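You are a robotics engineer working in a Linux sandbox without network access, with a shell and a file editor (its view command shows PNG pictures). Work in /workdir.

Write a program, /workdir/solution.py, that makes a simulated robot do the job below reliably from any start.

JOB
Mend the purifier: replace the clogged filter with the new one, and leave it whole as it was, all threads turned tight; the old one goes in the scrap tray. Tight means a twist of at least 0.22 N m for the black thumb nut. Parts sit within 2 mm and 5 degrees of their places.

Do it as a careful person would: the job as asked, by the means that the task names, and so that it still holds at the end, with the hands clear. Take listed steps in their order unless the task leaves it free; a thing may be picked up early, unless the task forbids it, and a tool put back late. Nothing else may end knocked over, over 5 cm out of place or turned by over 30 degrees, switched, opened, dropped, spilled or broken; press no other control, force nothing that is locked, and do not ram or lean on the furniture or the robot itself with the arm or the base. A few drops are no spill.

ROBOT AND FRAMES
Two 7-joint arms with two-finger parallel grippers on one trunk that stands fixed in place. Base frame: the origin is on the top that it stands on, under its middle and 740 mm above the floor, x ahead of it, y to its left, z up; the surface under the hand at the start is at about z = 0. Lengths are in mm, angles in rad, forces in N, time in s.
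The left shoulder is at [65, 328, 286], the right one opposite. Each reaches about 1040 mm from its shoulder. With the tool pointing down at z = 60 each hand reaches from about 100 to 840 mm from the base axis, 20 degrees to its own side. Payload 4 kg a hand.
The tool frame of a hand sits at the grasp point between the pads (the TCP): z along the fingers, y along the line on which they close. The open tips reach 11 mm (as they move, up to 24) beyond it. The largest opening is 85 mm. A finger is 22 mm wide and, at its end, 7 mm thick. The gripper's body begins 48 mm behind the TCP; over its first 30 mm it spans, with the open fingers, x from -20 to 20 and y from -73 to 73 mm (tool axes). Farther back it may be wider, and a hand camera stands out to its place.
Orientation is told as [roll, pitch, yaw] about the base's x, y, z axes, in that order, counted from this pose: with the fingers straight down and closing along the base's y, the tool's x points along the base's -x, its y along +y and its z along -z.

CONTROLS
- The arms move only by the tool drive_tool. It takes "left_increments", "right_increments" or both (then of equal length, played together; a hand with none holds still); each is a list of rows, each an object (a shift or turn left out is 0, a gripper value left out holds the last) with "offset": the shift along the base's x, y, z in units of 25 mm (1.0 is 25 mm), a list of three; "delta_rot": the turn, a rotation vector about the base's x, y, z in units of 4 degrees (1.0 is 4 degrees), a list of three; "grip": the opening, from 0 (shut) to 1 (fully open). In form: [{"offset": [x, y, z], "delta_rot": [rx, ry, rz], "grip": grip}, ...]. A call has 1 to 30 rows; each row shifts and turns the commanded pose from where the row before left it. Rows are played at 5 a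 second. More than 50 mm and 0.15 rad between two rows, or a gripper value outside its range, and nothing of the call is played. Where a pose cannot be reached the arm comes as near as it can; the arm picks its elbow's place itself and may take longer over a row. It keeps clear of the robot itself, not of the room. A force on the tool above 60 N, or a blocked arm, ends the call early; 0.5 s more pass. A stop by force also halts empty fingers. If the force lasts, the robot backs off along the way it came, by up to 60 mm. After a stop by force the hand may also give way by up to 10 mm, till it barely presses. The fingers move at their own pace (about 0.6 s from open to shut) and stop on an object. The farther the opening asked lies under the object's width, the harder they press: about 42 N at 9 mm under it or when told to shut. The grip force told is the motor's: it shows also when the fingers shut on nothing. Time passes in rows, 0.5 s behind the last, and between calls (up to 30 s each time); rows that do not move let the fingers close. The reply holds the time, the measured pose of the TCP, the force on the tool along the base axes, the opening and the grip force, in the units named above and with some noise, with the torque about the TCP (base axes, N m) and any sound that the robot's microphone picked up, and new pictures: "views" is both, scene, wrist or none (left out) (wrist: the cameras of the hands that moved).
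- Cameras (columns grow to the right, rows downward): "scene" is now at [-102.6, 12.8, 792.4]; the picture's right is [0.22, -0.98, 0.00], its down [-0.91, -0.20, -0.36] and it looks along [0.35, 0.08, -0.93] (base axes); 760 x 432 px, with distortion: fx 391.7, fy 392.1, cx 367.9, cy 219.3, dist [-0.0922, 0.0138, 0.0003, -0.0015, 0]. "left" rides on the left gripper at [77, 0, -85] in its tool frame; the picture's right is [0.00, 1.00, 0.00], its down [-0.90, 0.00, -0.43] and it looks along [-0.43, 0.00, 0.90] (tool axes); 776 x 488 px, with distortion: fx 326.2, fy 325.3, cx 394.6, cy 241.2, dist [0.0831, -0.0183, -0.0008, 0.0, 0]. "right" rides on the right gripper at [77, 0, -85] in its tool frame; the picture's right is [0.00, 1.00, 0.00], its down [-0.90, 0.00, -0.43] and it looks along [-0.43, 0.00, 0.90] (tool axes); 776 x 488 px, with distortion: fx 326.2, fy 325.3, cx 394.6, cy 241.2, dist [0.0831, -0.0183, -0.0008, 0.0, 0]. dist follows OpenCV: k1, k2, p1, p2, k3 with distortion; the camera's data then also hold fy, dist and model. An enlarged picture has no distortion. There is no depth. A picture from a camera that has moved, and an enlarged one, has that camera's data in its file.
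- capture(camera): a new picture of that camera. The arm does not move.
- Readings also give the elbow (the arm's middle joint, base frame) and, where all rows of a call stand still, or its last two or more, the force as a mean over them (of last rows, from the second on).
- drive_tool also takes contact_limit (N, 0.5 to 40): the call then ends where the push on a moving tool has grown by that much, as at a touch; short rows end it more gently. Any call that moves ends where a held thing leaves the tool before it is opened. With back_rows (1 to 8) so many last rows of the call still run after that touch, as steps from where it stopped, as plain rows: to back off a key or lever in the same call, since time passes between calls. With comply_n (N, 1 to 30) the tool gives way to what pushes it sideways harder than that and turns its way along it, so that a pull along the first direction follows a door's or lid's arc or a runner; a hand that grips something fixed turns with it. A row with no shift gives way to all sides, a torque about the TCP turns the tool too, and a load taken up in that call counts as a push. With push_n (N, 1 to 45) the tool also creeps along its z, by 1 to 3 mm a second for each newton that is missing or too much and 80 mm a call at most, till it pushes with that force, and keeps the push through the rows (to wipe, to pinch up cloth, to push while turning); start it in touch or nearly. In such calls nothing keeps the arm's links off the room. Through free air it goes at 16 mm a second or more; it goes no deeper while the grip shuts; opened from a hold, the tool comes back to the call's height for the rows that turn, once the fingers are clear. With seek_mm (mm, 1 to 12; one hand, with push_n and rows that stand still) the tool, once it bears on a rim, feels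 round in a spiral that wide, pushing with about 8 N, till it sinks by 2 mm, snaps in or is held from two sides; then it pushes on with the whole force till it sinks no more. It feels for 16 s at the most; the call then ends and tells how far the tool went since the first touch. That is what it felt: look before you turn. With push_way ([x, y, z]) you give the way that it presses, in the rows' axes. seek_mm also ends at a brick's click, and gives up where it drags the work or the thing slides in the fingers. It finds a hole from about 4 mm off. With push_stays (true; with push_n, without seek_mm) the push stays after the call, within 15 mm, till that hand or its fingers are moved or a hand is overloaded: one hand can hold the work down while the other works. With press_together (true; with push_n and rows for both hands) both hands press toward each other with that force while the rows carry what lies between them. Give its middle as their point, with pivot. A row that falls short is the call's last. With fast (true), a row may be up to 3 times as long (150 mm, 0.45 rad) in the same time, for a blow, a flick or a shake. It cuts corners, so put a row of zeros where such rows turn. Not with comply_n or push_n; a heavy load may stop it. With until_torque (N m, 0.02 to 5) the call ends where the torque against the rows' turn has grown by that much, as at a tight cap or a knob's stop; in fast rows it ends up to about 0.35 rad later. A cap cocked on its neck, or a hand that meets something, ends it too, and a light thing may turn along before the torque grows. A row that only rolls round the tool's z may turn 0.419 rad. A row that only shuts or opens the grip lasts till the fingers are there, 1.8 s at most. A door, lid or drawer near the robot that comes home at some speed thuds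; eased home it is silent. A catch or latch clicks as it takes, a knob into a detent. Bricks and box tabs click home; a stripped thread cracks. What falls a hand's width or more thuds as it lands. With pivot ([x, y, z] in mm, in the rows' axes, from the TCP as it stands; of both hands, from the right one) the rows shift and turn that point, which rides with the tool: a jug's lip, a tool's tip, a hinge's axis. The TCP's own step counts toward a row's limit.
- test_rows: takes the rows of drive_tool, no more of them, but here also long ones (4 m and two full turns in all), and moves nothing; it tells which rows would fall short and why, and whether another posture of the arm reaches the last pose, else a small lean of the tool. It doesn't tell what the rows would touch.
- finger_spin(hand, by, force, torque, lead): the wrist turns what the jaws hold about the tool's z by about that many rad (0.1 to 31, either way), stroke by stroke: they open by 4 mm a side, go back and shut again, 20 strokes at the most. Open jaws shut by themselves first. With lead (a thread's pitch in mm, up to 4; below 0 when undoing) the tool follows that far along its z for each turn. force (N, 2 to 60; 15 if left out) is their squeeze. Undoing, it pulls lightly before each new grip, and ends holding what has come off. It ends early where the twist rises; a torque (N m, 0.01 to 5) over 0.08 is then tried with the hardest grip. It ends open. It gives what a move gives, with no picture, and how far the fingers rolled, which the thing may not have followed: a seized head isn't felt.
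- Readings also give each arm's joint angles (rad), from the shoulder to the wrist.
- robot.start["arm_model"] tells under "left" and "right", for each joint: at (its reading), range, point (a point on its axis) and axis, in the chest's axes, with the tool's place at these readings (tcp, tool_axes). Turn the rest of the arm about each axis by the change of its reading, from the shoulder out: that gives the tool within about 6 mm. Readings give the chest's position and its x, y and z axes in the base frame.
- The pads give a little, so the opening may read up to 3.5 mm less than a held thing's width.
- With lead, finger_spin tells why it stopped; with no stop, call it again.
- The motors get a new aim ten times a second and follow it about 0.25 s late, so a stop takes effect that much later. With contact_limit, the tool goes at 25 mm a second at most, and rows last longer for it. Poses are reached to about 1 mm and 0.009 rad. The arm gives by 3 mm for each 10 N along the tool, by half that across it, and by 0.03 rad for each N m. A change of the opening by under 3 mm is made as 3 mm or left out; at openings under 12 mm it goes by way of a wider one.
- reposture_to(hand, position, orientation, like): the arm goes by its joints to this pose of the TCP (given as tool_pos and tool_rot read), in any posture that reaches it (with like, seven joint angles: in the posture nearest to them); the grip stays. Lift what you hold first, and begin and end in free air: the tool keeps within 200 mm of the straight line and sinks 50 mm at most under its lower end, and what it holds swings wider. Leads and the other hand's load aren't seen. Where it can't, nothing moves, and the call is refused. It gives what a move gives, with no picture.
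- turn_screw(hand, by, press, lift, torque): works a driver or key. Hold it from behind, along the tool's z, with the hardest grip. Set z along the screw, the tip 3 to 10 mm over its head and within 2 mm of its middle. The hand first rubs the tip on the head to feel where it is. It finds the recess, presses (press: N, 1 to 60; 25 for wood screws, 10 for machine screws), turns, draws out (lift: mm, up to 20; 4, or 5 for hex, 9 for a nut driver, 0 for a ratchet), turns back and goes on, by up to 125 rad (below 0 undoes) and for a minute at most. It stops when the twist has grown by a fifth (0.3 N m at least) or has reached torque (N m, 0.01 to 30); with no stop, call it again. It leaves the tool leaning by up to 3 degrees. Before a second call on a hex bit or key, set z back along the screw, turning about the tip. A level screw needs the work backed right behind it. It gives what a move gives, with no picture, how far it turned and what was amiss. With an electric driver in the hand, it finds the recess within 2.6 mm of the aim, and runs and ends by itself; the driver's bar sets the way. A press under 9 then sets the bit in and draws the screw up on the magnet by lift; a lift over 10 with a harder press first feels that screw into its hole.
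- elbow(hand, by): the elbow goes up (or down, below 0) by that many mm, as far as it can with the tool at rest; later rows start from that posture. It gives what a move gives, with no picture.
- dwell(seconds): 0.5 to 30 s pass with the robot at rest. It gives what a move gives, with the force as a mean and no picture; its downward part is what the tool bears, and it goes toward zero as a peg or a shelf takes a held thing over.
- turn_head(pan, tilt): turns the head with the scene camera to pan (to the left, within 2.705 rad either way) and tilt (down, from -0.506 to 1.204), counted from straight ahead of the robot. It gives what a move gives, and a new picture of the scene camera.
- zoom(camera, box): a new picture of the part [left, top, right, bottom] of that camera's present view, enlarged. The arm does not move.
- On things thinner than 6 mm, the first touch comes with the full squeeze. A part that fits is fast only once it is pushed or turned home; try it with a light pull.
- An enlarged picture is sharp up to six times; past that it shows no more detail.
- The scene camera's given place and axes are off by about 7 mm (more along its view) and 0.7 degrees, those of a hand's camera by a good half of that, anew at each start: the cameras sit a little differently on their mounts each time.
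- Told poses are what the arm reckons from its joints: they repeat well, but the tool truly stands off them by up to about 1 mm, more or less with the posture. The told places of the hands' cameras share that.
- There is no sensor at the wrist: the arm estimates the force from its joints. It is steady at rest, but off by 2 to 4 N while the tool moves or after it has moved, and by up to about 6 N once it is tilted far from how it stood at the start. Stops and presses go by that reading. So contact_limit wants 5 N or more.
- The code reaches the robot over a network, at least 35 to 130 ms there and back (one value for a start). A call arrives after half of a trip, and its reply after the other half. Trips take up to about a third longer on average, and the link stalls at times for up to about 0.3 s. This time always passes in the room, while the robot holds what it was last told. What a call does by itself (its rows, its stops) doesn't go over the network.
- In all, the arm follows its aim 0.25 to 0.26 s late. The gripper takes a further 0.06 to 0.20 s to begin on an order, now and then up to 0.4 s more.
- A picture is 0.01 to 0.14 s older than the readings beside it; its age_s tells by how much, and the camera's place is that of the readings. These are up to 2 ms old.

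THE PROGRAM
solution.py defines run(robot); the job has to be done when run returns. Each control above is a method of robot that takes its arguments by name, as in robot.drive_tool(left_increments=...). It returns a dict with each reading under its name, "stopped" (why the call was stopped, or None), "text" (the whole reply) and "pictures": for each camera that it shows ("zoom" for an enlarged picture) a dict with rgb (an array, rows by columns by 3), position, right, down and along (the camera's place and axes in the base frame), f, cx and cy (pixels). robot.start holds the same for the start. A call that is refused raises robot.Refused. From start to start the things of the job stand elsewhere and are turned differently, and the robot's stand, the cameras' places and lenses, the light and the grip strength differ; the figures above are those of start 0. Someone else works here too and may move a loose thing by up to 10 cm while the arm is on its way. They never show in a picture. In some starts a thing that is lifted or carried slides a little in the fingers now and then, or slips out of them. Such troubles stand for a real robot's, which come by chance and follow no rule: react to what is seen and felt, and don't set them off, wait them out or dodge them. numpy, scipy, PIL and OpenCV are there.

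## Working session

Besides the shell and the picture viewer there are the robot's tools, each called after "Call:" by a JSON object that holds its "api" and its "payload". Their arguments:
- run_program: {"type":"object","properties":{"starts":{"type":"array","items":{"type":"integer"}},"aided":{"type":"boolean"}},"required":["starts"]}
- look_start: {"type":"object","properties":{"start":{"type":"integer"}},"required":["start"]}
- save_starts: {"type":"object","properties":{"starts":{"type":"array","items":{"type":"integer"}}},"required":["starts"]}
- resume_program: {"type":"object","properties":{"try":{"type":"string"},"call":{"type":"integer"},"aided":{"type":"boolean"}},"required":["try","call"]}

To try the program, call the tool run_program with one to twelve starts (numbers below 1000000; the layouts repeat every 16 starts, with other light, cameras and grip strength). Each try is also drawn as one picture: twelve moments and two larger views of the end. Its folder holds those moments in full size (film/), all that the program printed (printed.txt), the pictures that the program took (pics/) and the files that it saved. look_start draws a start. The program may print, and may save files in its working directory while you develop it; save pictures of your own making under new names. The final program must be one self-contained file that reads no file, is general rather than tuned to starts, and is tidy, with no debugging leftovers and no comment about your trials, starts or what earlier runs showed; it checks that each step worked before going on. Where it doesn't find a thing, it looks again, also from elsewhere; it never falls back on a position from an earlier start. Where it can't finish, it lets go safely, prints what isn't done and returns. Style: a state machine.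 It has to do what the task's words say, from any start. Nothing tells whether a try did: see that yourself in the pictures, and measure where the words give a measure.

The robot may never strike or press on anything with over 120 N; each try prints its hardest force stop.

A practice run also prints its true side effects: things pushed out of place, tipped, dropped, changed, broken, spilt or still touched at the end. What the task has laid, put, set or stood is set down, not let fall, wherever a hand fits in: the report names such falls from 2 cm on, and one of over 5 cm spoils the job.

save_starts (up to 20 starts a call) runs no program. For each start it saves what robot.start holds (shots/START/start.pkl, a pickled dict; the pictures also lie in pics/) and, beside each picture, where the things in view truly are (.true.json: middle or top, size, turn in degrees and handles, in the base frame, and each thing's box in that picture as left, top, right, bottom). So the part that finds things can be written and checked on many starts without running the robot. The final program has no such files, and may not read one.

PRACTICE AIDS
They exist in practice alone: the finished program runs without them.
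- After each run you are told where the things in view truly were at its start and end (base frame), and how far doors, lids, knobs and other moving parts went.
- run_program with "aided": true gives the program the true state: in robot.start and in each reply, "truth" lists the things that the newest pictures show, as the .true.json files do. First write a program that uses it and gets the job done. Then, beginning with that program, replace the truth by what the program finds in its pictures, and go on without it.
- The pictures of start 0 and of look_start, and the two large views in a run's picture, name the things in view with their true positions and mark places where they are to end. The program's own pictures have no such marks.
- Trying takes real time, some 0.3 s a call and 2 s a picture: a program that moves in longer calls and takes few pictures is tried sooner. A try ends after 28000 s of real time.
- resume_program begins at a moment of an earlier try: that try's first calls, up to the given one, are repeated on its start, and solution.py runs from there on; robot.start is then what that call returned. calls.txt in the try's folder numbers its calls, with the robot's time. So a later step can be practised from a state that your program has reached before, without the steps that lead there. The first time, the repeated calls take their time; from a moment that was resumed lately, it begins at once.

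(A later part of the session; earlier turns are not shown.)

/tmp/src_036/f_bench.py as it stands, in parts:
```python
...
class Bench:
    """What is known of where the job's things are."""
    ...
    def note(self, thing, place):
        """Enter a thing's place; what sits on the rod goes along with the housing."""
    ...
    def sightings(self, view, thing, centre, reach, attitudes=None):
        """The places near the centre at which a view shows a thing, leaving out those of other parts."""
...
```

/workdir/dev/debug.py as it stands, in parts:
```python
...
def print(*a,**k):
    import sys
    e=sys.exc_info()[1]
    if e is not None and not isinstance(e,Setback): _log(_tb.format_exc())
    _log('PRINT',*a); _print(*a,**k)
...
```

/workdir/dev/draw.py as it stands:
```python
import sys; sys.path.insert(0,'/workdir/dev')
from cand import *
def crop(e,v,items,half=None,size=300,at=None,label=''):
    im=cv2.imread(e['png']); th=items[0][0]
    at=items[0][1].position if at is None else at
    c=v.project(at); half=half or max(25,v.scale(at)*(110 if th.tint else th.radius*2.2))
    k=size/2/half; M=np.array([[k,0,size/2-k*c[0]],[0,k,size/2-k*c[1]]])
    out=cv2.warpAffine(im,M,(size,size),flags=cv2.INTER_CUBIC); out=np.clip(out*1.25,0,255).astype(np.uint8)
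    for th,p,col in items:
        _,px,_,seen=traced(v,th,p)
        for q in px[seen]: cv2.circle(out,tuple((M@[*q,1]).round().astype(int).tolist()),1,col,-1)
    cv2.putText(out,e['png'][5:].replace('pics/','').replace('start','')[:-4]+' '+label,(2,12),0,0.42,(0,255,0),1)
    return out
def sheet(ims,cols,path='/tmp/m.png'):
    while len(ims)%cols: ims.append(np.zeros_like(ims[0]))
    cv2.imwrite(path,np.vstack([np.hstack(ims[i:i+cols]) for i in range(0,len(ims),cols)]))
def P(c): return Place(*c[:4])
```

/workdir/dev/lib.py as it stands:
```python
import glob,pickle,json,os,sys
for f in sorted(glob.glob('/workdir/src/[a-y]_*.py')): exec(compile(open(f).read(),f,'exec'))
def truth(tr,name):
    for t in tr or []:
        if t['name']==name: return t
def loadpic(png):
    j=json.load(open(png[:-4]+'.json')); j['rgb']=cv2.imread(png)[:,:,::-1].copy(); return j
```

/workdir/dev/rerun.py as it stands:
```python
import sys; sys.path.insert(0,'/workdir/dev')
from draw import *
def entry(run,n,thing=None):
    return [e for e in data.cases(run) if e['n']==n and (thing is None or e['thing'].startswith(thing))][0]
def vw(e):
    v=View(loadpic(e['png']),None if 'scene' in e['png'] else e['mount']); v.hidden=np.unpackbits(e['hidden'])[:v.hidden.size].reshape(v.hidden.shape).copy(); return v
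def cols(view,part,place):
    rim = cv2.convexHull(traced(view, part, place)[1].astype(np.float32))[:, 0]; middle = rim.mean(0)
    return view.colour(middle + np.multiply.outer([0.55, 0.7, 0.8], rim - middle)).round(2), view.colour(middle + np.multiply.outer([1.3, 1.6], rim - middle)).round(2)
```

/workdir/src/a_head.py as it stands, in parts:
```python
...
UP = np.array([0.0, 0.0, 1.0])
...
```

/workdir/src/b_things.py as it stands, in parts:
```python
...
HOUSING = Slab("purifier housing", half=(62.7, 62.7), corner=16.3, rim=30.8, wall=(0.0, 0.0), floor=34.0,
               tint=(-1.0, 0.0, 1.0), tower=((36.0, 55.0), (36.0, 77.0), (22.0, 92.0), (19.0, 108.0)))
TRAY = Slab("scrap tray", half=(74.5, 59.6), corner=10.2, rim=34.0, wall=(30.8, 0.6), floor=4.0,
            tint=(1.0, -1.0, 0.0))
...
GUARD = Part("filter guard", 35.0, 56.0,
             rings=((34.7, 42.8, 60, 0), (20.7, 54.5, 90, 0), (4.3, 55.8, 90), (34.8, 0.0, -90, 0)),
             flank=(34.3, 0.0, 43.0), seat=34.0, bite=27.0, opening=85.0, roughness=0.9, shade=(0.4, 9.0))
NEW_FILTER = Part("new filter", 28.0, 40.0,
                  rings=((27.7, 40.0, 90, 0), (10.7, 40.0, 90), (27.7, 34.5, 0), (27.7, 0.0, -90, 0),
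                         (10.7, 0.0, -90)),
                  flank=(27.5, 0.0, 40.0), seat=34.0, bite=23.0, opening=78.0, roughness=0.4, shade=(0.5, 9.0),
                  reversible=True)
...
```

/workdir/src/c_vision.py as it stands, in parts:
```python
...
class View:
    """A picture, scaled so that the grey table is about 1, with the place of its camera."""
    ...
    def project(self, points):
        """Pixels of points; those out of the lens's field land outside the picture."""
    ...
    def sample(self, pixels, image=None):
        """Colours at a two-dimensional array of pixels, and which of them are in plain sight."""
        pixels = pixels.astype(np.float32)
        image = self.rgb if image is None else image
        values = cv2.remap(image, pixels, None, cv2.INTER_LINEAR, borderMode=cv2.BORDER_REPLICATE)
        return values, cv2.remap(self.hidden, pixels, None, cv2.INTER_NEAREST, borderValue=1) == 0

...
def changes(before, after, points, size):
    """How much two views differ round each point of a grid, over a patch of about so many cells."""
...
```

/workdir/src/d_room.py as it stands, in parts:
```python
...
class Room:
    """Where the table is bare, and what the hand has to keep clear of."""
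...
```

```bash
cd /workdir && sed -n 1380,1831p solution.py
```

```text
                if self.observe(thing) < 12:
                    return chosen
            except Missing:
                farther = Station(self.places[thing].position, spot=(40, 0, 220))
                arm.approach(self.room, farther, self.grasps([arm.aim[4]]))
                self.observe(thing)
                return approach()
        raise Setback(f"the {thing.name} does not stay put")

    def take(self, part, grasps, onward=None):
        """Pick up a part, in a stance from which the hand can go on to the onward station."""
        arm = self.arm
        later = self.close_in(HOUSING if part in self.bench.stack else part, lambda: arm.approach(
            self.room, self.station_at(part, self.places[part]), grasps, onward))
        for close in (False, True):
            place, (yaw, lean) = self.places[part], arm.aim[3:]
            yaw += wrapped(place.yaw - yaw, math.pi) if place.tipped else 0.0
            station = self.station_at(part, place, max(abs(lean), abs(later), place.tilt) > 0.1)
            pose = station.pose(yaw, lean)
            arm.settle(raised(pose, pose[2] + part.top(place) + 22 - station.point[2]))
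            if not close and self.observe(part) > 8:
                raise Setback(f"the {part.name} has moved")
        if arm.feel_down(pose[2], 10.0):
            raise Setback(f"something is in the way round the {part.name}")
        self.lift(part, place, later)

    def lift(self, part, place, later):
        """Shut the fingers on a part and raise it; `later` is the hand's lean for setting it down."""
        arm = self.arm
        arm.grip(0.0)
        if not arm.spans(part):
            raise Setback(f"the {part.name} is not in the fingers")
        pose = arm.pose
        slant = pose[4] - place.tilt * (-1 if place.tipped and math.cos(place.yaw - pose[3]) < 0 else 1)
        middle = (place.position - pose[:3]) @ tool_axes(pose) * [1, 0, 1]
        quarters = round((later - slant) / LYING)
        if part.reversible and abs(quarters) == 2:
            slant, quarters = slant + quarters * LYING, 0
        arm.load = Load(part, middle, slant, quarters * LYING)
        if part is GUARD and self.guard_yaw is None:
            self.guard_yaw = pose[3]
        self.bench.forget(part)
        arm.rise()

    # putting

    def station_for_load(self, point, floor, worked_on=()):
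        load = self.arm.load
        middle = load.part.resting(point, floor, tilt=load.tilt).position
        yaw = self.guard_yaw if load.part is GUARD and worked_on else None
        return Station(middle, load.middle, load.part.opening, worked_on, yaw=yaw)

    def load_height(self):
        load = self.arm.load
        return load.part.underside(load.place(self.arm.pose))

    def lower(self, floor, limit=7.0):
        """Sink till the load rests; gives how far above the floor that is."""
        arm = self.arm
        if not arm.feel_down(arm.aim[2] - (self.load_height() - floor) - 8, limit):
            arm.look()
            if not arm.feel_down(arm.aim[2] - 12, limit):
                raise Setback(f"nothing bears the {arm.load.part.name}")
        return self.load_height() - floor

    def release(self):
        """Let go of the resting load and go up; gives the part."""
        arm, load = self.arm, self.arm.load
        place = load.place(arm.pose)
        floor = self.bench.floor(load.part, place.position)
        self.bench.note(load.part, load.part.resting(place.position, floor, place.yaw, load.tilt))
        self.fallen.discard(load.part)
        arm.load = None
        arm.grip(min(load.part.opening, 2 * load.part.radius + 16))
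        arm.rise()
        return load.part

    def drop_offs(self):
        """Spots for the load, with the hand's yaws there: first such that it can be stood up afterwards."""
        load = self.arm.load
        spots = list(self.room.parking_spots(load.part, self.arms[0].shoulder))
        for spot in spots if load.tilt else ():
            yield spot, [yaw for yaw in np.arange(24) * math.pi / 12
                         if self.can_tip(load.part, load.part.resting(spot, 0.0, yaw, load.tilt))]
        for spot in spots:
            yield spot, [None]

    def set_aside(self):
        """Put the load down on a free spot of the table."""
        arm = self.arm
        for spot, yaws in self.drop_offs():
            try:
                arm.approach(self.room, self.station_for_load(spot, 0.0), self.grasps([arm.load.lean], yaws))
            except NoWay:
                continue
            arm.look()
            arm.move(self.station_for_load(spot, 30.0).pose(arm.aim[3], arm.load.lean))
            if self.lower(0.0) < 8:
                self.observe(self.release())
                return
            arm.rise()
        raise NoWay(f"no room for the {arm.load.part.name}")

    def empty_hand(self):
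        if self.arm.load:
            self.set_aside()

    def shift(self, part):
        """Move a part to a free spot, and set it on the end or side that is lowest."""
        place = self.places[part]
        ways = [(place.yaw, place.skew), (place.yaw + math.pi, -place.skew)] if place.tipped else [(None, 0.0)]
        self.take(part, [(yaw, lean, lean - skew) for yaw, skew in ways for lean in self.LEANS])
        self.set_aside()

    def take_or_shift(self, part, grasps, onward=None):
        """Take a part; where it is awkward to get at, only move it to a handier spot."""
        try:
            self.take(part, grasps, onward)
        except NoWay:
            if (self.arm, part) in self.shifted:
                raise
            self.shift(part)
            self.shifted.add((self.arm, part))

    def fetch(self, part, home):
        """Get a part into the fingers, upright and in a grasp that serves for putting it on its home."""
        arm = self.arm
        for _ in range(8):
            if arm.load and arm.load.part is part and arm.load.tilt == 0:
                return
            if arm.load:
                self.set_aside()
            elif self.places[part].askew:
                self.shift(part)
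            elif not self.places[part].upright:
                self.take_or_shift(part, self.tipping_grasps(part, self.places[part]))
                self.empty_hand()
            else:
                floor = THREAD_TOP if part is NUT else home.floor
                onward = self.station_at(part, part.resting(self.places[home].position, floor))
                self.take_or_shift(part, self.grasps(self.LEANS), onward)
        raise Setback(f"the {part.name} does not come upright")

    def bring(self, part, home, floor, clear):
        """Carry a part to where its underside hangs at the height `clear` over the middle of its home."""
        arm = self.arm
        self.fetch(part, home)
        worked_on = (HOUSING, *self.bench.stack) if home is HOUSING else ()
        self.close_in(home, lambda: arm.approach(
            self.room, self.station_for_load(self.places[home].position, floor, worked_on),
            self.grasps([arm.load.lean])))
        arm.settle(self.station_for_load(self.places[home].position, clear).pose(arm.aim[3], arm.load.lean))

    def put_on_rod(self, part):
        """Put a part down over the rod, and see that it is there."""
        arm = self.arm
        floor = THREAD_TOP if part is NUT else part.seat
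        self.bring(part, HOUSING, floor, ROD_TOP + 16)
        if self.lower(floor) > 2.5 and self.lower(floor, 11.0) > 2.5:
            arm.drive([arm.aim] * 2, push_n=10.0, push_way=[0, 0, -1], seek_mm=5.0)
            arm.forget_aim()
            arm.look()
            if self.load_height() - floor > 3.0 and self.lower(floor) > 3.0:
                raise Setback(f"the {part.name} does not go down over the rod")
        self.observe(HOUSING, self.release())
        if part not in self.bench.stack:
            raise Setback(f"the {part.name} is not on the rod")

    def straddle_nut(self):
        """Bring the open fingers round the nut on the rod, with the hand straight and free to roll."""
        def station():
            seat = NUT.resting(self.places[HOUSING].position, NUT.seat + 2.5)
            return replace(self.station_at(NUT, seat), roll=0.0, turns=(-0.8, -0.4, 0.4, 0.8))

        arm = self.arm
        self.close_in(HOUSING, lambda: arm.approach(self.room, station()))
        pose = station().pose(arm.aim[3], 0.0)
        arm.settle(raised(pose, pose[2] + 26))
        if arm.feel_down(pose[2], 10.0):
            raise Setback("something is in the way round the nut")
        return pose


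# ---------------------------------------------------------------- the job

class State(Enum):
    SURVEY = "find the purifier"
    UNDO_NUT = "undo the thumb nut"
    LIFT_GUARD = "take the guard off"
    SCRAP_OLD_FILTER = "put the clogged filter in the scrap tray"
    FIT_NEW_FILTER = "put the new filter on"
    FIT_GUARD = "put the guard back"
    FIT_NUT = "put the thumb nut back"
    RUN_NUT_DOWN = "run the thumb nut down its thread"
    TIGHTEN = "turn the thumb nut tight"
    WITHDRAW = "take the hand clear"
    DONE = "done"
    RECOVER = "recover from a setback"
    SEARCH = "find what is missing"
    CLEAR_AWAY = "move a stray part out of the way"
    GIVE_UP = "let go safely"


class Jammed(Setback):
    """The nut has to come off and go on again."""


class Mender(Worker):
    """The state machine. Each state is a method of its name, which gives the next state."""

    PATIENCE = 7        # setbacks at any one step
    TWIST = 0.45        # N m aimed at: the 0.22 that the job asks, and more than the reading can be off by
    SLIP_TWIST = 0.32   # N m that will do if the fingers slip round the nut at that, stroke after stroke

    def __init__(self, robot):
        super().__init__(robot)
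        self.setback = None
        self.doubted = None     # a slab that is not at its noted place
        self.setbacks = Counter()
        self.scrapped = self.nut_down = self.nut_tight = False

    def run(self):
        state = State.SURVEY
        while state is not State.DONE:
            try:
                state = getattr(self, state.name.lower())()
            except Exception as setback:    # whatever went wrong, the hand is not to be left in the work
                print(f"Setback while trying to {state.value}: {setback}")
                self.setback = setback
                self.setbacks[state] += 1
                state = State.RECOVER if self.setbacks[state] < self.PATIENCE else State.GIVE_UP

    def due(self):
        """The state that the facts call for."""
        if self.arm.mount is None:
            return State.SURVEY
        if self.missing():
            return State.SEARCH
        if self.strays():
            return State.CLEAR_AWAY
        return self.step_due()

    def step_due(self):
        stack = self.bench.stack
        if stack != ASSEMBLY[:len(stack)]:
            return {NUT: State.UNDO_NUT, GUARD: State.LIFT_GUARD}.get(stack[-1], State.SCRAP_OLD_FILTER)
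        if not self.scrapped:
            return State.SCRAP_OLD_FILTER
        seated = [part for part in stack if part not in self.fallen]
        if stack == [NEW_FILTER] and not self.filter_centred():
            return State.FIT_NEW_FILTER
        if seated != ASSEMBLY:
            return (State.FIT_NEW_FILTER, State.FIT_GUARD, State.FIT_NUT)[len(seated)]
        return State.WITHDRAW if self.nut_tight else State.TIGHTEN if self.nut_down else State.RUN_NUT_DOWN

    def missing(self):
        held = self.arm.load and self.arm.load.part
        return [thing for thing in (HOUSING, *PARTS, TRAY)
                if thing is self.doubted or (thing not in self.places and thing is not held)]

    def strays(self):
        """Parts that have ended up on the housing or in the tray, where they do not belong."""
        loose = [part for part in PARTS if part in self.places and part not in self.bench.stack]
        return [part for part in loose if self.bench.lies_in(part, HOUSING)
                or (part is not OLD_FILTER and self.bench.lies_in(part, TRAY))]

    def filter_centred(self):
        return self.bench.off_rod(self.places[NEW_FILTER].position) < 1.4

    # the steps of the job

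    def survey(self):
        if self.room is None:
            self.map_room()
        self.measure()
        return self.due()

    def undo_nut(self):
        self.nut_down = self.nut_tight = False
        pose = self.straddle_nut()
        self.twist_nut(0.5)
        if "come off" not in self.spin_nut(pose, -1, force=25.0):
            raise Setback("the nut does not come off")
        drawn_up = self.arm.pose[2] - pose[2] - 1.0
        self.lift(NUT, NUT.resting(self.arm.pose[:3], THREAD_TOP + drawn_up), 0.0)
        self.set_aside()
        return self.due()

    def lift_guard(self):
        self.empty_hand()
        flats = self.places[HOUSING].yaw + (np.arange(GUARD_FLATS) + 0.5) * 2 * math.pi / GUARD_FLATS
        self.take(GUARD, self.grasps(self.LEANS, flats))
        self.set_aside()
        return self.due()

    def scrap_old_filter(self):
        try:
            self.bring(OLD_FILTER, TRAY, TRAY.floor, TRAY.rim + 20)
            if self.lower(TRAY.floor) > 8:
                raise Setback("something is in the way in the tray")
            self.observe(TRAY, self.release())
        except NoWay:
            if OLD_FILTER not in self.places or not self.bench.lies_in(OLD_FILTER, TRAY):
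                raise
        self.scrapped = self.bench.lies_in(OLD_FILTER, TRAY)
        if not self.scrapped:
            raise Setback("the clogged filter is not in the tray")
        return self.due()

    def fit_new_filter(self):
        self.put_on_rod(NEW_FILTER)
        if not self.filter_centred():
            raise Setback("the new filter sits off the middle")
        return self.due()

    def fit_guard(self):
        self.put_on_rod(GUARD)
        return self.due()

    def fit_nut(self):
        self.put_on_rod(NUT)
        return self.due()

    def run_nut_down(self):
        self.spin_nut(self.straddle_nut(), 1, force=12.0, torque=0.08)
        rolled = self.arm.reading["fingers rolled"]
        if not self.nut_is_down():
            raise Setback("the nut has stopped short") if rolled > 1.0 else Jammed("the nut binds")
        self.nut_down = True
        return self.due()

    def tighten(self):
        self.straddle_nut()
        twists = []
        while max(twists, default=0.0) < self.TWIST and sum(twist > self.SLIP_TWIST for twist in twists) < 3:
            if len(twists) >= 2 + 4 * any(twist > self.SLIP_TWIST for twist in twists):
                self.nut_down = False
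                raise Setback("the nut still turns easily")
            twists.append(self.twist_nut(-0.7))
        if not self.nut_is_down():
            raise Jammed("the nut is tight before it is down")
        print(f"The thumb nut took a twist of about {max(twists):.2f} N m.")
        self.nut_tight = True
        return self.due()

    def withdraw(self):
        self.arm.rise(260.0)
        print("The purifier is mended.")
        return State.DONE

    # the nut on its thread

    def spin_nut(self, pose, way, **options):
        """Spin the nut down (1) or up (-1), centred at the pose, till something stops that; gives what did."""
        arm, rolled = self.arm, 0.0
        while rolled < 100:
            arm.settle(np.append(pose[:3], [arm.aim[3], 0.0]))
            stopped = arm.call("finger_spin", hand=arm.side, by=12.5 * way, lead=THREAD_PITCH * way, **options)
            arm.forget_aim()
            if stopped:
                return stopped
            rolled += max(abs(arm.reading["fingers rolled"]), 3.0)
        raise Jammed("the nut spins without end")

    def twist_nut(self, angle):
        """Turn the nut step by step till it is tight, at most by the angle; gives the highest twist.

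        The hand presses down meanwhile, so that the purifier does not turn along.
        """
        arm = self.arm
        start, readings, twist = arm.aim.copy(), [0.0, 0.0], 0.0
        arm.grip(0.0)
        if not arm.spans(NUT):
            raise Missing(NUT)
        for turn in np.linspace(0, angle, round(abs(angle) / 0.05) + 1):
            if arm.drive([start + [0, 0, 0, turn, 0]] * 2, push_n=8.0):
                raise Setback("the hand was stopped at the nut")
            readings.append(arm.twist)
            twist = max(twist, np.mean(readings[-3:]))
            if twist >= self.TWIST:
                break
        arm.drive([raised(arm.aim, start[2] + 5)], NUT.opening)
        arm.forget_aim()
        arm.settle(start)
        return twist

    def nut_is_down(self):
        """Go up and see whether the nut is down on the guard."""
        self.arm.rise()
        view = self.arm.look()
        self.bench.observe(view, HOUSING)
        height = self.bench.nut_height(view)
        if height is None:
            raise Missing(NUT)
        return height < NUT.seat + 3.5

    # mishaps

    def recover(self):
        setback, self.setback = self.setback, None
        if isinstance(setback, Slipped):
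            self.fallen.add(setback.part)
        else:
            self.arm.shunned.append(self.arm.pose)
        if isinstance(setback, Missing):
            if setback.thing in PARTS:
                self.bench.forget(setback.thing)
            else:
                self.doubted = setback.thing
        self.get_clear()
        if isinstance(setback, NoWay):
            self.empty_hand()
            self.change_hands()
        return State.UNDO_NUT if isinstance(setback, Jammed) else self.due()

    def get_clear(self):
        arm = self.arm
        arm.forget_aim()
        if not arm.load and arm.aim[2] < Arm.TRAVEL - 15:
            arm.grip(arm.gap + 12)
        arm.get_up()
        arm.tuck_elbow()

    def search(self):
        self.empty_hand()
        self.look_for(self.missing()[0])
        self.doubted = None
        return self.due()

    def clear_away(self):
        self.empty_hand()
        self.shift(self.strays()[0])
        return self.due()

    def give_up(self):
        steps = list(State)
        undone = steps[steps.index(self.step_due()):steps.index(State.WITHDRAW)]
        print("Not done:", "; ".join(step.value for step in undone) or State.WITHDRAW.value)
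        for way_out in (self.get_clear, self.empty_hand, self.set_down_here, self.get_clear):
                way_out()
        return State.DONE

    def set_down_here(self):
        """Set the load, if there is one, on whatever is under it."""
        if self.arm.load:
            self.lower(0.0)
            self.release()


def run(robot):
    Mender(robot).run()
```

```bash
cd /workdir/runs/046_start491 && ls pics | grep png | tr '\n' ' '; cat /tmp/v.py; cat /tmp/h.py; cat /workdir/dev/debug.py
```

```text
000_left.png 000_right.png 000_scene.png 011_scene.png 019_right.png 022_right.png 027_right.png 034_right.png 037_right.png 042_right.png 084_right.png 090_right.png 093_right.png 095_right.png 105_right.png 110_right.png 115_right.png 119_right.png 126_right.png 132_right.png 137_right.png 139_right.png 147_right.png 150_right.png 160_right.png 166_right.png 173_right.png 178_right.png 190_right.png 195_right.png 201_right.png 205_right.png 210_right.png 219_right.png 227_scene.png 233_right.png 239_right.png 244_right.png 251_right.png 255_right.png 259_right.png 263_right.png 266_right.png 273_right.png 278_right.png 285_right.png 299_right.png 316_left.png 319_left.png 323_left.png 327_left.png 330_left.png 331_left.png 338_left.png 344_left.png 353_scene.png 359_left.png 364_left.png 369_left.png 376_left.png 380_left.png 386_left.png 395_left.png 399_left.png 403_left.png 407_left.png 411_left.png 420_right.png 421_scene.png 427_right.png 433_right.png 437_right.png 444_right.png 449_right.png 455_right.png 464_right.png 468_right.png 474_right.png 480_right.png 483_right.png 489_right.png 498_left.png 499_scene.png 505_left.png 510_left.png 515_left.png 521_left.png 525_left.png 533_left.png 542_left.png 545_left.png 550_left.png 554_left.png 560_left.png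 569_right.png 570_scene.png 576_right.png 582_right.png 586_right.png 593_right.png 597_right.png 604_right.png 613_right.png 616_right.png 622_right.png 631_right.png 636_right.png 642_right.png 645_right.png 656_right.png 667_left.png 668_scene.png 674_left.png 679_left.png 684_left.png 690_left.png 694_left.png 701_left.png 711_left.png 714_left.png 718_left.png 722_left.png 726_left.png 735_right.png 736_scene.png 742_right.png 748_right.png 752_right.png 759_right.png 763_right.png 769_right.png 779_right.png 782_right.png 788_right.png 793_right.png 796_right.png 804_right.png import sys; sys.path.insert(0,'/workdir/dev')
from rerun import *
ims=[]
for a in sys.argv[1:]:
    run,n,name=a.split(':'); e=entry('runs/'+run,int(n)); th=[t for t in PARTS if name in t.name][0]; v=vw(e); t=e['all'][data.NAMES[th.name]]; im=np.clip(cv2.imread(e['png'])*1.4,0,255).astype(np.uint8); im[v.hidden>0]//=2
    tilt=math.radians(t['tilt']); best=None
    for yaw in (np.arange(12)*math.pi/6 if abs(math.sin(tilt))>0.1 else [0]):
        p=fit([v],th,Place(np.array(t['centre']),yaw,tilt),[8,8,.4,.3,1e-3])
        if best is None or p.support>best.support: best=p
    p=best; print(a,th.name,p.position.round(1),round(p.yaw,2),round(p.support,2),(has_colour_of(v,th,p),right_way_round(v,th,p),cols(v,th,p)))
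    c=v.project(p.position); h=int(v.scale(p.position)*th.radius*1.8); k=200/h; M=np.array([[k,0,200-k*c[0]],[0,k,200-k*c[1]]]); im=cv2.warpAffine(im,M,(400,400),flags=cv2.INTER_CUBIC)
    sl=max(1,th.roughness*v.scale(p.position)); m=match_edges(v,th,p,2.5+2*(sl-1)); miss=edge_misses(v,th,p,m); px=traced(v,th,p)[1]
    for q,f,s,ms in zip(px,m[2],m[3],miss):
        if s: cv2.circle(im,tuple((M@[*q,1]).round().astype(int).tolist()),2,(255,0,0) if not f else (0,255,0) if abs(ms)<sl else (0,255,255),-1)
    cv2.putText(im,a,(2,14),0,0.5,(0,255,0),1); ims.append(im)
sheet(ims,3)
import sys; sys.path.insert(0,'/workdir/dev')
from rerun import *
ims=[]
for a in sys.argv[1:]:
    run,n=a.split(':'); e=entry('runs/'+run,int(n),'purif'); th=HOUSING; v=vw(e); t=e['all'][data.NAMES[th.name]]; im=np.clip(cv2.imread(e['png'])*1.0,0,255).astype(np.uint8); im[v.hidden>0]//=2
    gs=guess_slab(v,th,e['centre'],e['reach'])
    p=fit([v],th,gs[0],[8,8,v.height_doubt,.3,1e-3])
    print(a,len(gs),gs[0].position,p.position.round(1),round(p.yaw,2),round(p.support,2))
    c=v.project(p.position+30*UP); h=int(v.scale(p.position)*120); k=200/h; M=np.array([[k,0,200-k*c[0]],[0,k,200-k*c[1]]]); im=cv2.warpAffine(im,M,(400,400),flags=cv2.INTER_CUBIC)
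    sl=max(1,th.roughness*v.scale(p.position)); m=match_edges(v,th,p,2.5+2*(sl-1)); miss=edge_misses(v,th,p,m); px=traced(v,th,p)[1]
    for q,f,s,ms in zip(px,m[2],m[3],miss):
        if s: cv2.circle(im,tuple((M@[*q,1]).round().astype(int).tolist()),2,(0,0,255) if not f else (0,255,0) if abs(ms)<sl else (0,255,255),-1)
    cv2.putText(im,a,(2,14),0,0.5,(0,255,0),1); ims.append(im)
sheet(ims,3)


# ======================= development wrapper (not part of the final program)
import pickle as _pk, time as _time, traceback as _tb
_LOG=open('log.txt','w'); _DATA=[]; _Q=[]; _M=[None]
_NAMES={HOUSING:'blue purifier housing',TRAY:'scrap tray',NUT:'black thumb nut',GUARD:'steel filter guard',OLD_FILTER:'clogged filter',NEW_FILTER:'new filter'}
_SH={'blue purifier housing':'H','black thumb nut':'N','steel filter guard':'G','clogged filter':'O','new filter':'F','scrap tray':'T'}
def _log(*a): _print(*a,file=_LOG,flush=True)
_print=print
def print(*a,**k):
    import sys
    e=sys.exc_info()[1]
    if e is not None and not isinstance(e,Setback): _log(_tb.format_exc())
    _log('PRINT',*a); _print(*a,**k)
def _n(v): return '['+' '.join(f'{x:g}' for x in np.round(v,2))+']'
class _Spy:
    def __init__(s,r): s._r=r; s.start=r.start; s.Refused=r.Refused; s.n=0; s.truth={}; s.side='right'
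    def __getattr__(s,name):
        def f(**k):
            try: rep=getattr(s._r,name)(**k)
            except s.Refused as e: _log('REFUSED',name,e); raise
            s.n+=1
            a={x:(f'{len(v)}r' if x.endswith('increments') else v) for x,v in k.items() if x not in('hand','like','orientation','position')}
            s.side=side=k.get('hand') or ('left' if 'left_increments' in k else 'right' if 'right_increments' in k else s.side)
            if name=='test_rows': _log(s.n,'  test',rep['text'][:130].replace('\n',' ') if 'fall short' in rep['text'] else 'ok')
            elif name in('capture','zoom','turn_head'):
                s.truth={t['name']:t for t in rep.get('truth') or []}
                _log(s.n,name[:4],' '.join(f"{_SH[n]}{_n(t['centre'][:2])}z{t['foot_top_z'][0]:.0f}y{t['yaw']:.0f}"+(f"TILT{t['tilt']}" if t['tilt'] else '') for n,t in s.truth.items() if n in _SH))
            else:
                g=lambda x:rep[side+'_'+x]
                _Q.append((s.n,name,side,g('joint angles'),g('elbow'),g('tool_pos'),g('tool_rot'),rep['stopped']))
                _log(s.n,f"t{rep['time_s']:.0f}",name[:6],side[0],' '.join(f'{x}={v}' for x,v in a.items()).replace(side+'_increments=',''),_n(g('tool_pos')),_n(g('tool_rot')),'F',_n(g('contact_force')),'Mz',g('moment')[2],'gap',g('finger_gap'),'q7',round(g('joint angles')[6],1),'E',_n(np.round(g('elbow'))),rep.get('fingers rolled',''),('STOP '+rep['stopped'][:150]) if rep['stopped'] else '',('SOUND '+rep['text'][rep['text'].index('sound'):][:60]) if 'sound' in rep['text'] else '')
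            return rep
        return f
_find=find
def find(view,thing,centre,reach,*a,**k):
    t0=_time.time(); P=_find(view,thing,centre,reach,*a,**k); t=_M[0].robot.truth.get(_NAMES[thing]); p=P[0] if P else None
    err=None if (p is None or t is None) else _n(np.round(p.position-np.array(t['centre'])*(FLAT if thing.tint else 1),1))
    _log('   FIND',thing.name,f'r{reach:.0f}','none' if p is None else f'{_n(np.round(p.position,1))} yaw {math.degrees(p.yaw):.0f} tilt {math.degrees(p.tilt):.0f} sup {p.support:.2f} n{len(P)}','err',err,f'{_time.time()-t0:.1f}s')
    _DATA.append(dict(n=_M[0].robot.n,thing=thing.name,centre=np.array(centre),reach=reach,truth=t,all=_M[0].robot.truth,mount=_M[0].arm.mount,hidden=np.packbits(view.hidden),cam=view.told_origin))
    return P
_cal=calibrate
def calibrate(v,p):
    r=_cal(v,p); _log('   CAL',np.round(r[0][:3],1),np.round(np.degrees(r[0][3:]),2),np.round(r[1].position,1),round(r[2],2)); return r
_cl=Arm.check_load
def _check_load(s,view):
    a=(s.load.middle.copy(),s.load.slant); _cl(s,view); t=_M[0].robot.truth.get(_NAMES[s.load.part])
    _log('   LOAD',s.load.part.name,'CHANGED '+_n(s.load.middle-a[0])+f' {s.load.slant-a[1]:.2f}' if (s.load.middle!=a[0]).any() else '','err',t and _n(np.round(s.load.place(s.pose).position-t['centre'],1)),t and t['tilt'])
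Arm.check_load=_check_load
def _traced(cls,name):
    f=getattr(cls,name)
    def g(s,*a,**k):
        r=f(s,*a,**k); _log('   RES',name,r if r is None else round(float(r),2)); return r
    setattr(cls,name,g)
_traced(Bench,'nut_height'); _traced(Worker,'lower'); _traced(Bench,'observe')
def _wrap(name):
    f=getattr(Mender,name)
    def g(s): _log('=====',name,[p.name for p in s.bench.stack]); return f(s)
    setattr(Mender,name,g)
for _s in State:
    if _s is not State.DONE: _wrap(_s.name.lower())
def _setup(m): pass
def run(robot):
    m=_M[0]=Mender(_Spy(robot))
    try: _setup(m); m.run()
    except Exception: _log(_tb.format_exc()); _print(_tb.format_exc()[-700:])
    _pk.dump(_DATA,open('finds.pkl','wb')); _pk.dump(_Q,open('joints.pkl','wb'))
    if m.room is not None: _pk.dump(dict(grid=m.room.grid[0,0],bare=m.room.bare_depth.astype('f2'),clutter=m.room.clutter_distance[...,0].astype('f2')),open('room.pkl','wb'))
_mo=Bench.make_out
def _make_out(s,views,thing,centre):
    t0=_time.time(); p=_mo(s,views,thing,centre); t=_M[0].robot.truth.get(_NAMES[thing])
    _log('   MAKEOUT',thing.name,_n(np.round(centre)),'none' if p is None else f'{_n(np.round(p.position,1))} yaw {math.degrees(p.yaw):.0f} tilt {math.degrees(p.tilt):.0f} sup {p.support:.2f}','truth',t and (t['centre'],t['tilt']),f'{_time.time()-t0:.1f}s')
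    _DATA.append(dict(n=_M[0].robot.n,thing=thing.name,centre=np.array(centre),reach=-1,truth=t,all=_M[0].robot.truth,mount=_M[0].arm.mount,hidden=np.packbits(views[1].hidden),cam=views[1].told_origin,hidden0=np.packbits(views[0].hidden),cam0=views[0].told_origin))
    return p
Bench.make_out=_make_out
_nw=Room.news
def _news(s,v,p):
    r=_nw(s,v,p); _log('   NEWS',[_n(np.round(x[:2])) for x in r]); return r
Room.news=_news
```

```bash
cd /workdir/runs/046_start491 && python - <<'E'
import cv2,numpy as np
names='166_right 173_right 178_right 190_right 195_right 201_right 205_right 210_right 219_right 227_scene 233_right 239_right'.split()
ims=[]
for n in names:
    im=cv2.resize(cv2.imread(f'pics/{n}.png'),(520,328)); cv2.putText(im,n,(4,18),0,0.6,(0,255,0),2); ims.append(im)
cv2.imwrite('/tmp/m.png',np.vstack([np.hstack(ims[i:i+3]) for i in range(0,12,3)]))
names='244_right 251_right 255_right 259_right 263_right 266_right 273_right 278_right 319_left 323_left 327_left 330_left'.split()
ims=[]
for n in names:
    im=cv2.resize(cv2.imread(f'pics/{n}.png'),(520,328)); cv2.putText(im,n,(4,18),0,0.6,(0,255,0),2); ims.append(im)
cv2.imwrite('/tmp/m2.png',np.vstack([np.hstack(ims[i:i+3]) for i in range(0,12,3)]))
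E
```

```text
(no output)
```

View /tmp/m.png

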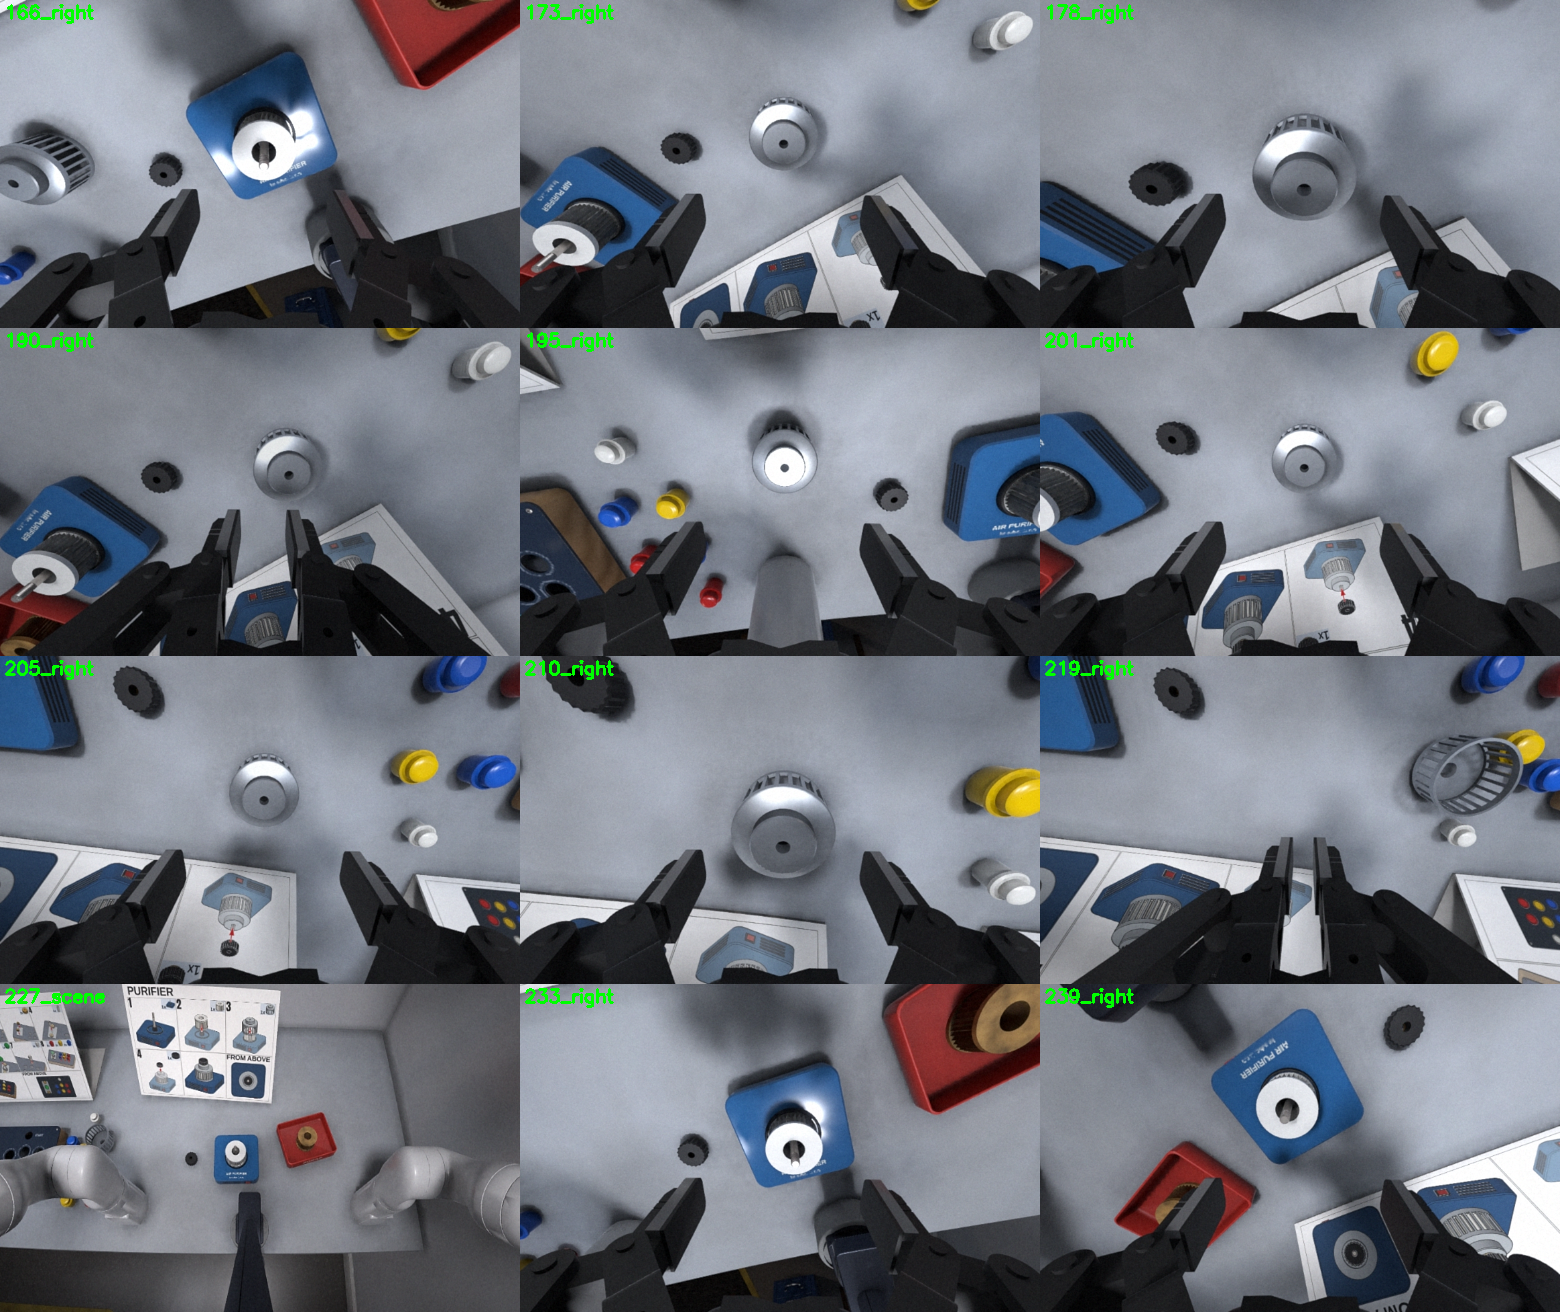

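View /tmp/m2.png

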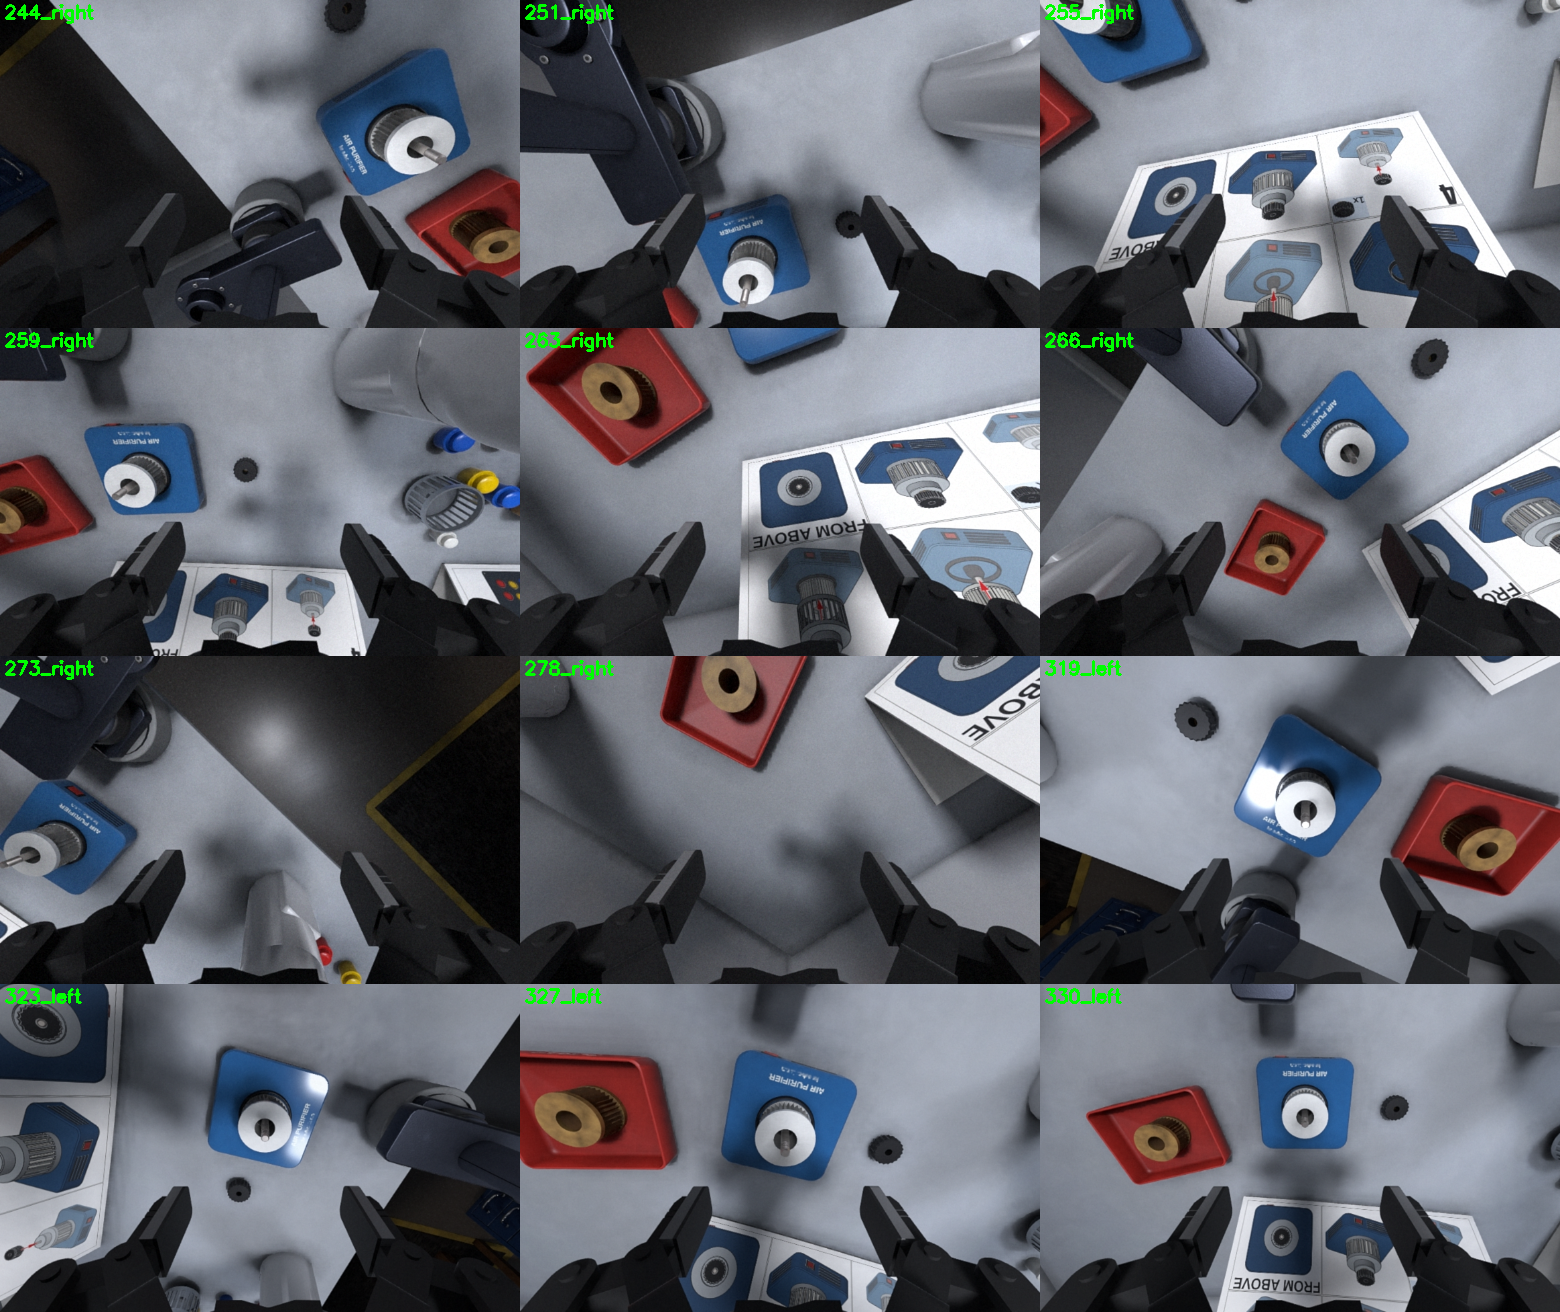

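```bash
cd /workdir; cat dev/rerun.py; cat /tmp/mo.py; grep -h "slipped" runs/04[1245]_*/log.txt | sort | uniq -c; for d in runs/04[1245]_*; do grep -B2 "slipped" $d/log.txt | grep -E "drive_" | tail -n 3 | cut -c1-170 | sed "s|^|$d |"; done
```

```text
import sys; sys.path.insert(0,'/workdir/dev')
from draw import *
def entry(run,n,thing=None):
    return [e for e in data.cases(run) if e['n']==n and (thing is None or e['thing'].startswith(thing))][0]
def vw(e):
    v=View(loadpic(e['png']),None if 'scene' in e['png'] else e['mount']); v.hidden=np.unpackbits(e['hidden'])[:v.hidden.size].reshape(v.hidden.shape).copy(); return v
def cols(view,part,place):
    rim = cv2.convexHull(traced(view, part, place)[1].astype(np.float32))[:, 0]; middle = rim.mean(0)
    return view.colour(middle + np.multiply.outer([0.55, 0.7, 0.8], rim - middle)).round(2), view.colour(middle + np.multiply.outer([1.3, 1.6], rim - middle)).round(2)
import sys; sys.path.insert(0,'/workdir/dev')
from rerun import *
from multiprocessing import Pool
import lib
def views_of(e):
    d=e['png'].split('/pics')[0]; n=int(e['png'].split('/')[-1][:3])
    p0=min([(n-int(p.split('/')[-1][:3]),p) for p,c in data.cams(d) if np.abs(c-e['cam0']).max()<0.06 and int(p.split('/')[-1][:3])<n])[1]
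    return [vw(dict(e,png=p0,hidden=e['hidden0'])),vw(e)]
def bench_of(e):
    b=Bench(); A=e['all']
    for p in PARTS: b.stack=[]
    for s in (HOUSING,TRAY):
        t=A.get(data.NAMES[s.name])
        b.places[s]=Place(np.array(t['centre'])*FLAT,math.radians(t['yaw'])) if t else Place(np.array([900.,900,0]))
    return b
def w(e):
    th=TH[e['thing']]; V=views_of(e); b=bench_of(e); t=truepos(e); out=[]
    for at in (th.attitudes,th.propped_attitudes):
        R=[(round(float(p.support),2),round(float(length(p.position-t)),1),round(math.degrees(abs(wrapped(p.tilt))))) for p in triangulate(V,th,e['centre'],at,partial(b.floor,th))]
        out.append(sorted(set(R),reverse=True)[:3])
        if R: break
    return e['png'][5:-4].replace('pics/',''),th.name[:9],round(float(length((t-e['centre'])[:2]))),e['truth']['tilt'],out
if __name__=='__main__':
    C=[e for a in sys.argv[1:] for e in data.cases('runs/'+a) if e['reach']==-1 and e['truth'] and not TH[e['thing']].tint]
    with Pool(2) as p:
        for r in p.map(w,C,1): print(*r)
      2 PRINT Setback while trying to put the guard back: the filter guard has slipped out of the fingers
      2 PRINT Setback while trying to put the new filter on: the new filter has slipped out of the fingers
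      2 PRINT Setback while trying to take the guard off: the filter guard has slipped out of the fingers
runs/041_start34 130 t373 drive_ r 9r [209.9 168.9 165.5] [0 0 -2.06] F [0.6 2.2 0.8] Mz 0.29 gap 0.0 q7 0.0 E [83 -79 623]  STOP stopped in row 5 (right hand): the held thing left the to
runs/041_start34 188 t461 drive_ r 1r [318 313.1 32.3] [-0 0.19 -1.08] F [-0.4 1.4 -0.1] Mz 0.28 gap 55.9 q7 1.0 E [238 1 474]   
runs/041_start34 189 t463 drive_ r 7r [317.8 312.7 137] [-0 0.18 -1.08] F [-0.4 1.6 0.1] Mz 0.28 gap 0.0 q7 1.0 E [223 -17 515]  STOP stopped in row 5 (right hand): the held thing left th
runs/041_start43 86 t320 drive_ r 1r [183.1 38.4 67.6] [-0 0 -0.75] F [-0.4 0.2 0.8] Mz 0.1 gap 70.0 q7 1.2 E [136 -121 643]   
runs/041_start43 87 t322 drive_ r 5r [182.9 38.6 157.8] [-0 -0 -0.75] F [0.1 1.7 0.4] Mz -0.13 gap 0.0 q7 1.2 E [112 -183 677]  STOP stopped in row 5 (right hand): the held thing left the
runs/041_start44 84 t320 drive_ r 1r [170.3 51.8 68.1] [0 -0 0.3] F [0.5 0.7 1.7] Mz 0.14 gap 69.5 q7 2.0 E [150 -122 640]   
runs/041_start44 85 t322 drive_ r 5r [170.5 51.9 151] [0 -0.01 0.3] F [-0.5 1.8 0.7] Mz -0.05 gap 18.6 q7 2.1 E [130 -179 672]  STOP stopped in row 4 (right hand): the held thing left the
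runs/045_start212 156 t420 drive_ r 7r [335.3 -229.5 162.8] [0 0 -0.93] F [1.2 0.1 0.1] Mz -0.02 gap 4.9 q7 1.8 E [137 -319 699]  STOP stopped in row 7 (right hand): the held thing left th
runs/045_start212 187 t470 drive_ r 1r [182.5 -277 32.6] [0 -0.71 -2.33] F [-1.5 -0.7 0.8] Mz -0.02 gap 69.1 q7 0.1 E [297 -145 580]   
runs/045_start212 188 t471 drive_ r 4r [182.3 -276.4 121.5] [-0 -0.71 -2.33] F [-1.4 -1.1 0.3] Mz -0.03 gap 18.4 q7 0.1 E [230 -198 648]  STOP stopped in row 4 (right hand): the held thing
```

```bash
cd /workdir; cat dev/draw.py | head -40; cat > /tmp/n1.py <<'E'
import sys; sys.path.insert(0,'/workdir/dev')
from rerun import *
d='runs/046_start491/pics/'
first=View(loadpic(d+'011_scene.png')); b=Bench()
for thing in (HOUSING,TRAY,NEW_FILTER):
    b.note(thing,b.sightings(first,thing,Room.CENTRE,380,[(0.,0.)])[0])
room=Room(first,b.places,[np.array([65,328,286.]),np.array([65,-328,286.])])
v=View(loadpic(d+'227_scene.png'))
ch=changes(room.view,v,room.grid+GUARD.height/2*UP,GUARD.radius/room.STEP)
m=(ch>0.06)&(ch==ndimage.maximum_filter(ch,9))
for p,c,bd,cl in zip(room.grid[m],ch[m],room.bare_depth[m],room.clutter_distance[...,0][m]): print(p.round(),round(c,2),round(bd),round(cl))
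def top(v): return np.clip(v.sample(v.project(room.grid+28*UP))[0][...,::-1]*130,0,255).astype(np.uint8)
g=lambda a:cv2.cvtColor(np.clip(a,0,255).astype(np.uint8),cv2.COLOR_GRAY2BGR)
ims=[top(first),top(v),g(ch*1000),g(room.bare_depth*2+128),g(room.clutter_distance[...,0]*2),g(255*~first.sample(first.project(room.grid))[1])]
ims=[cv2.resize(i[::-1,::-1],(520,520),interpolation=0) for i in ims]
cv2.imwrite('/tmp/m.png',np.vstack([np.hstack(ims[:3]),np.hstack(ims[3:])]))
E
python /tmp/n1.py
```

```text
import sys; sys.path.insert(0,'/workdir/dev')
from cand import *
def crop(e,v,items,half=None,size=300,at=None,label=''):
    im=cv2.imread(e['png']); th=items[0][0]
    at=items[0][1].position if at is None else at
    c=v.project(at); half=half or max(25,v.scale(at)*(110 if th.tint else th.radius*2.2))
    k=size/2/half; M=np.array([[k,0,size/2-k*c[0]],[0,k,size/2-k*c[1]]])
    out=cv2.warpAffine(im,M,(size,size),flags=cv2.INTER_CUBIC); out=np.clip(out*1.25,0,255).astype(np.uint8)
    for th,p,col in items:
        _,px,_,seen=traced(v,th,p)
        for q in px[seen]: cv2.circle(out,tuple((M@[*q,1]).round().astype(int).tolist()),1,col,-1)
    cv2.putText(out,e['png'][5:].replace('pics/','').replace('start','')[:-4]+' '+label,(2,12),0,0.42,(0,255,0),1)
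    return out
def sheet(ims,cols,path='/tmp/m.png'):
    while len(ims)%cols: ims.append(np.zeros_like(ims[0]))
    cv2.imwrite(path,np.vstack([np.hstack(ims[i:i+cols]) for i in range(0,len(ims),cols)]))
def P(c): return Place(*c[:4])
[-370.  -24.    0.] 0.07 -321 215
[-286.  520.    0.] 0.07 -240 331
[-246.  432.    0.] 0.07 -200 234
[-230.  -24.    0.] 0.08 -182 111
[ 58. 120.   0.] 0.31 32 108
[174. 172.   0.] 0.53 110 184
[202.  48.   0.] 0.82 97 148
[ 226. -160.    0.] 0.53 125 161
[226. 448.   0.] 0.62 -28 67
[226. 520.   0.] 0.36 -43 48
```

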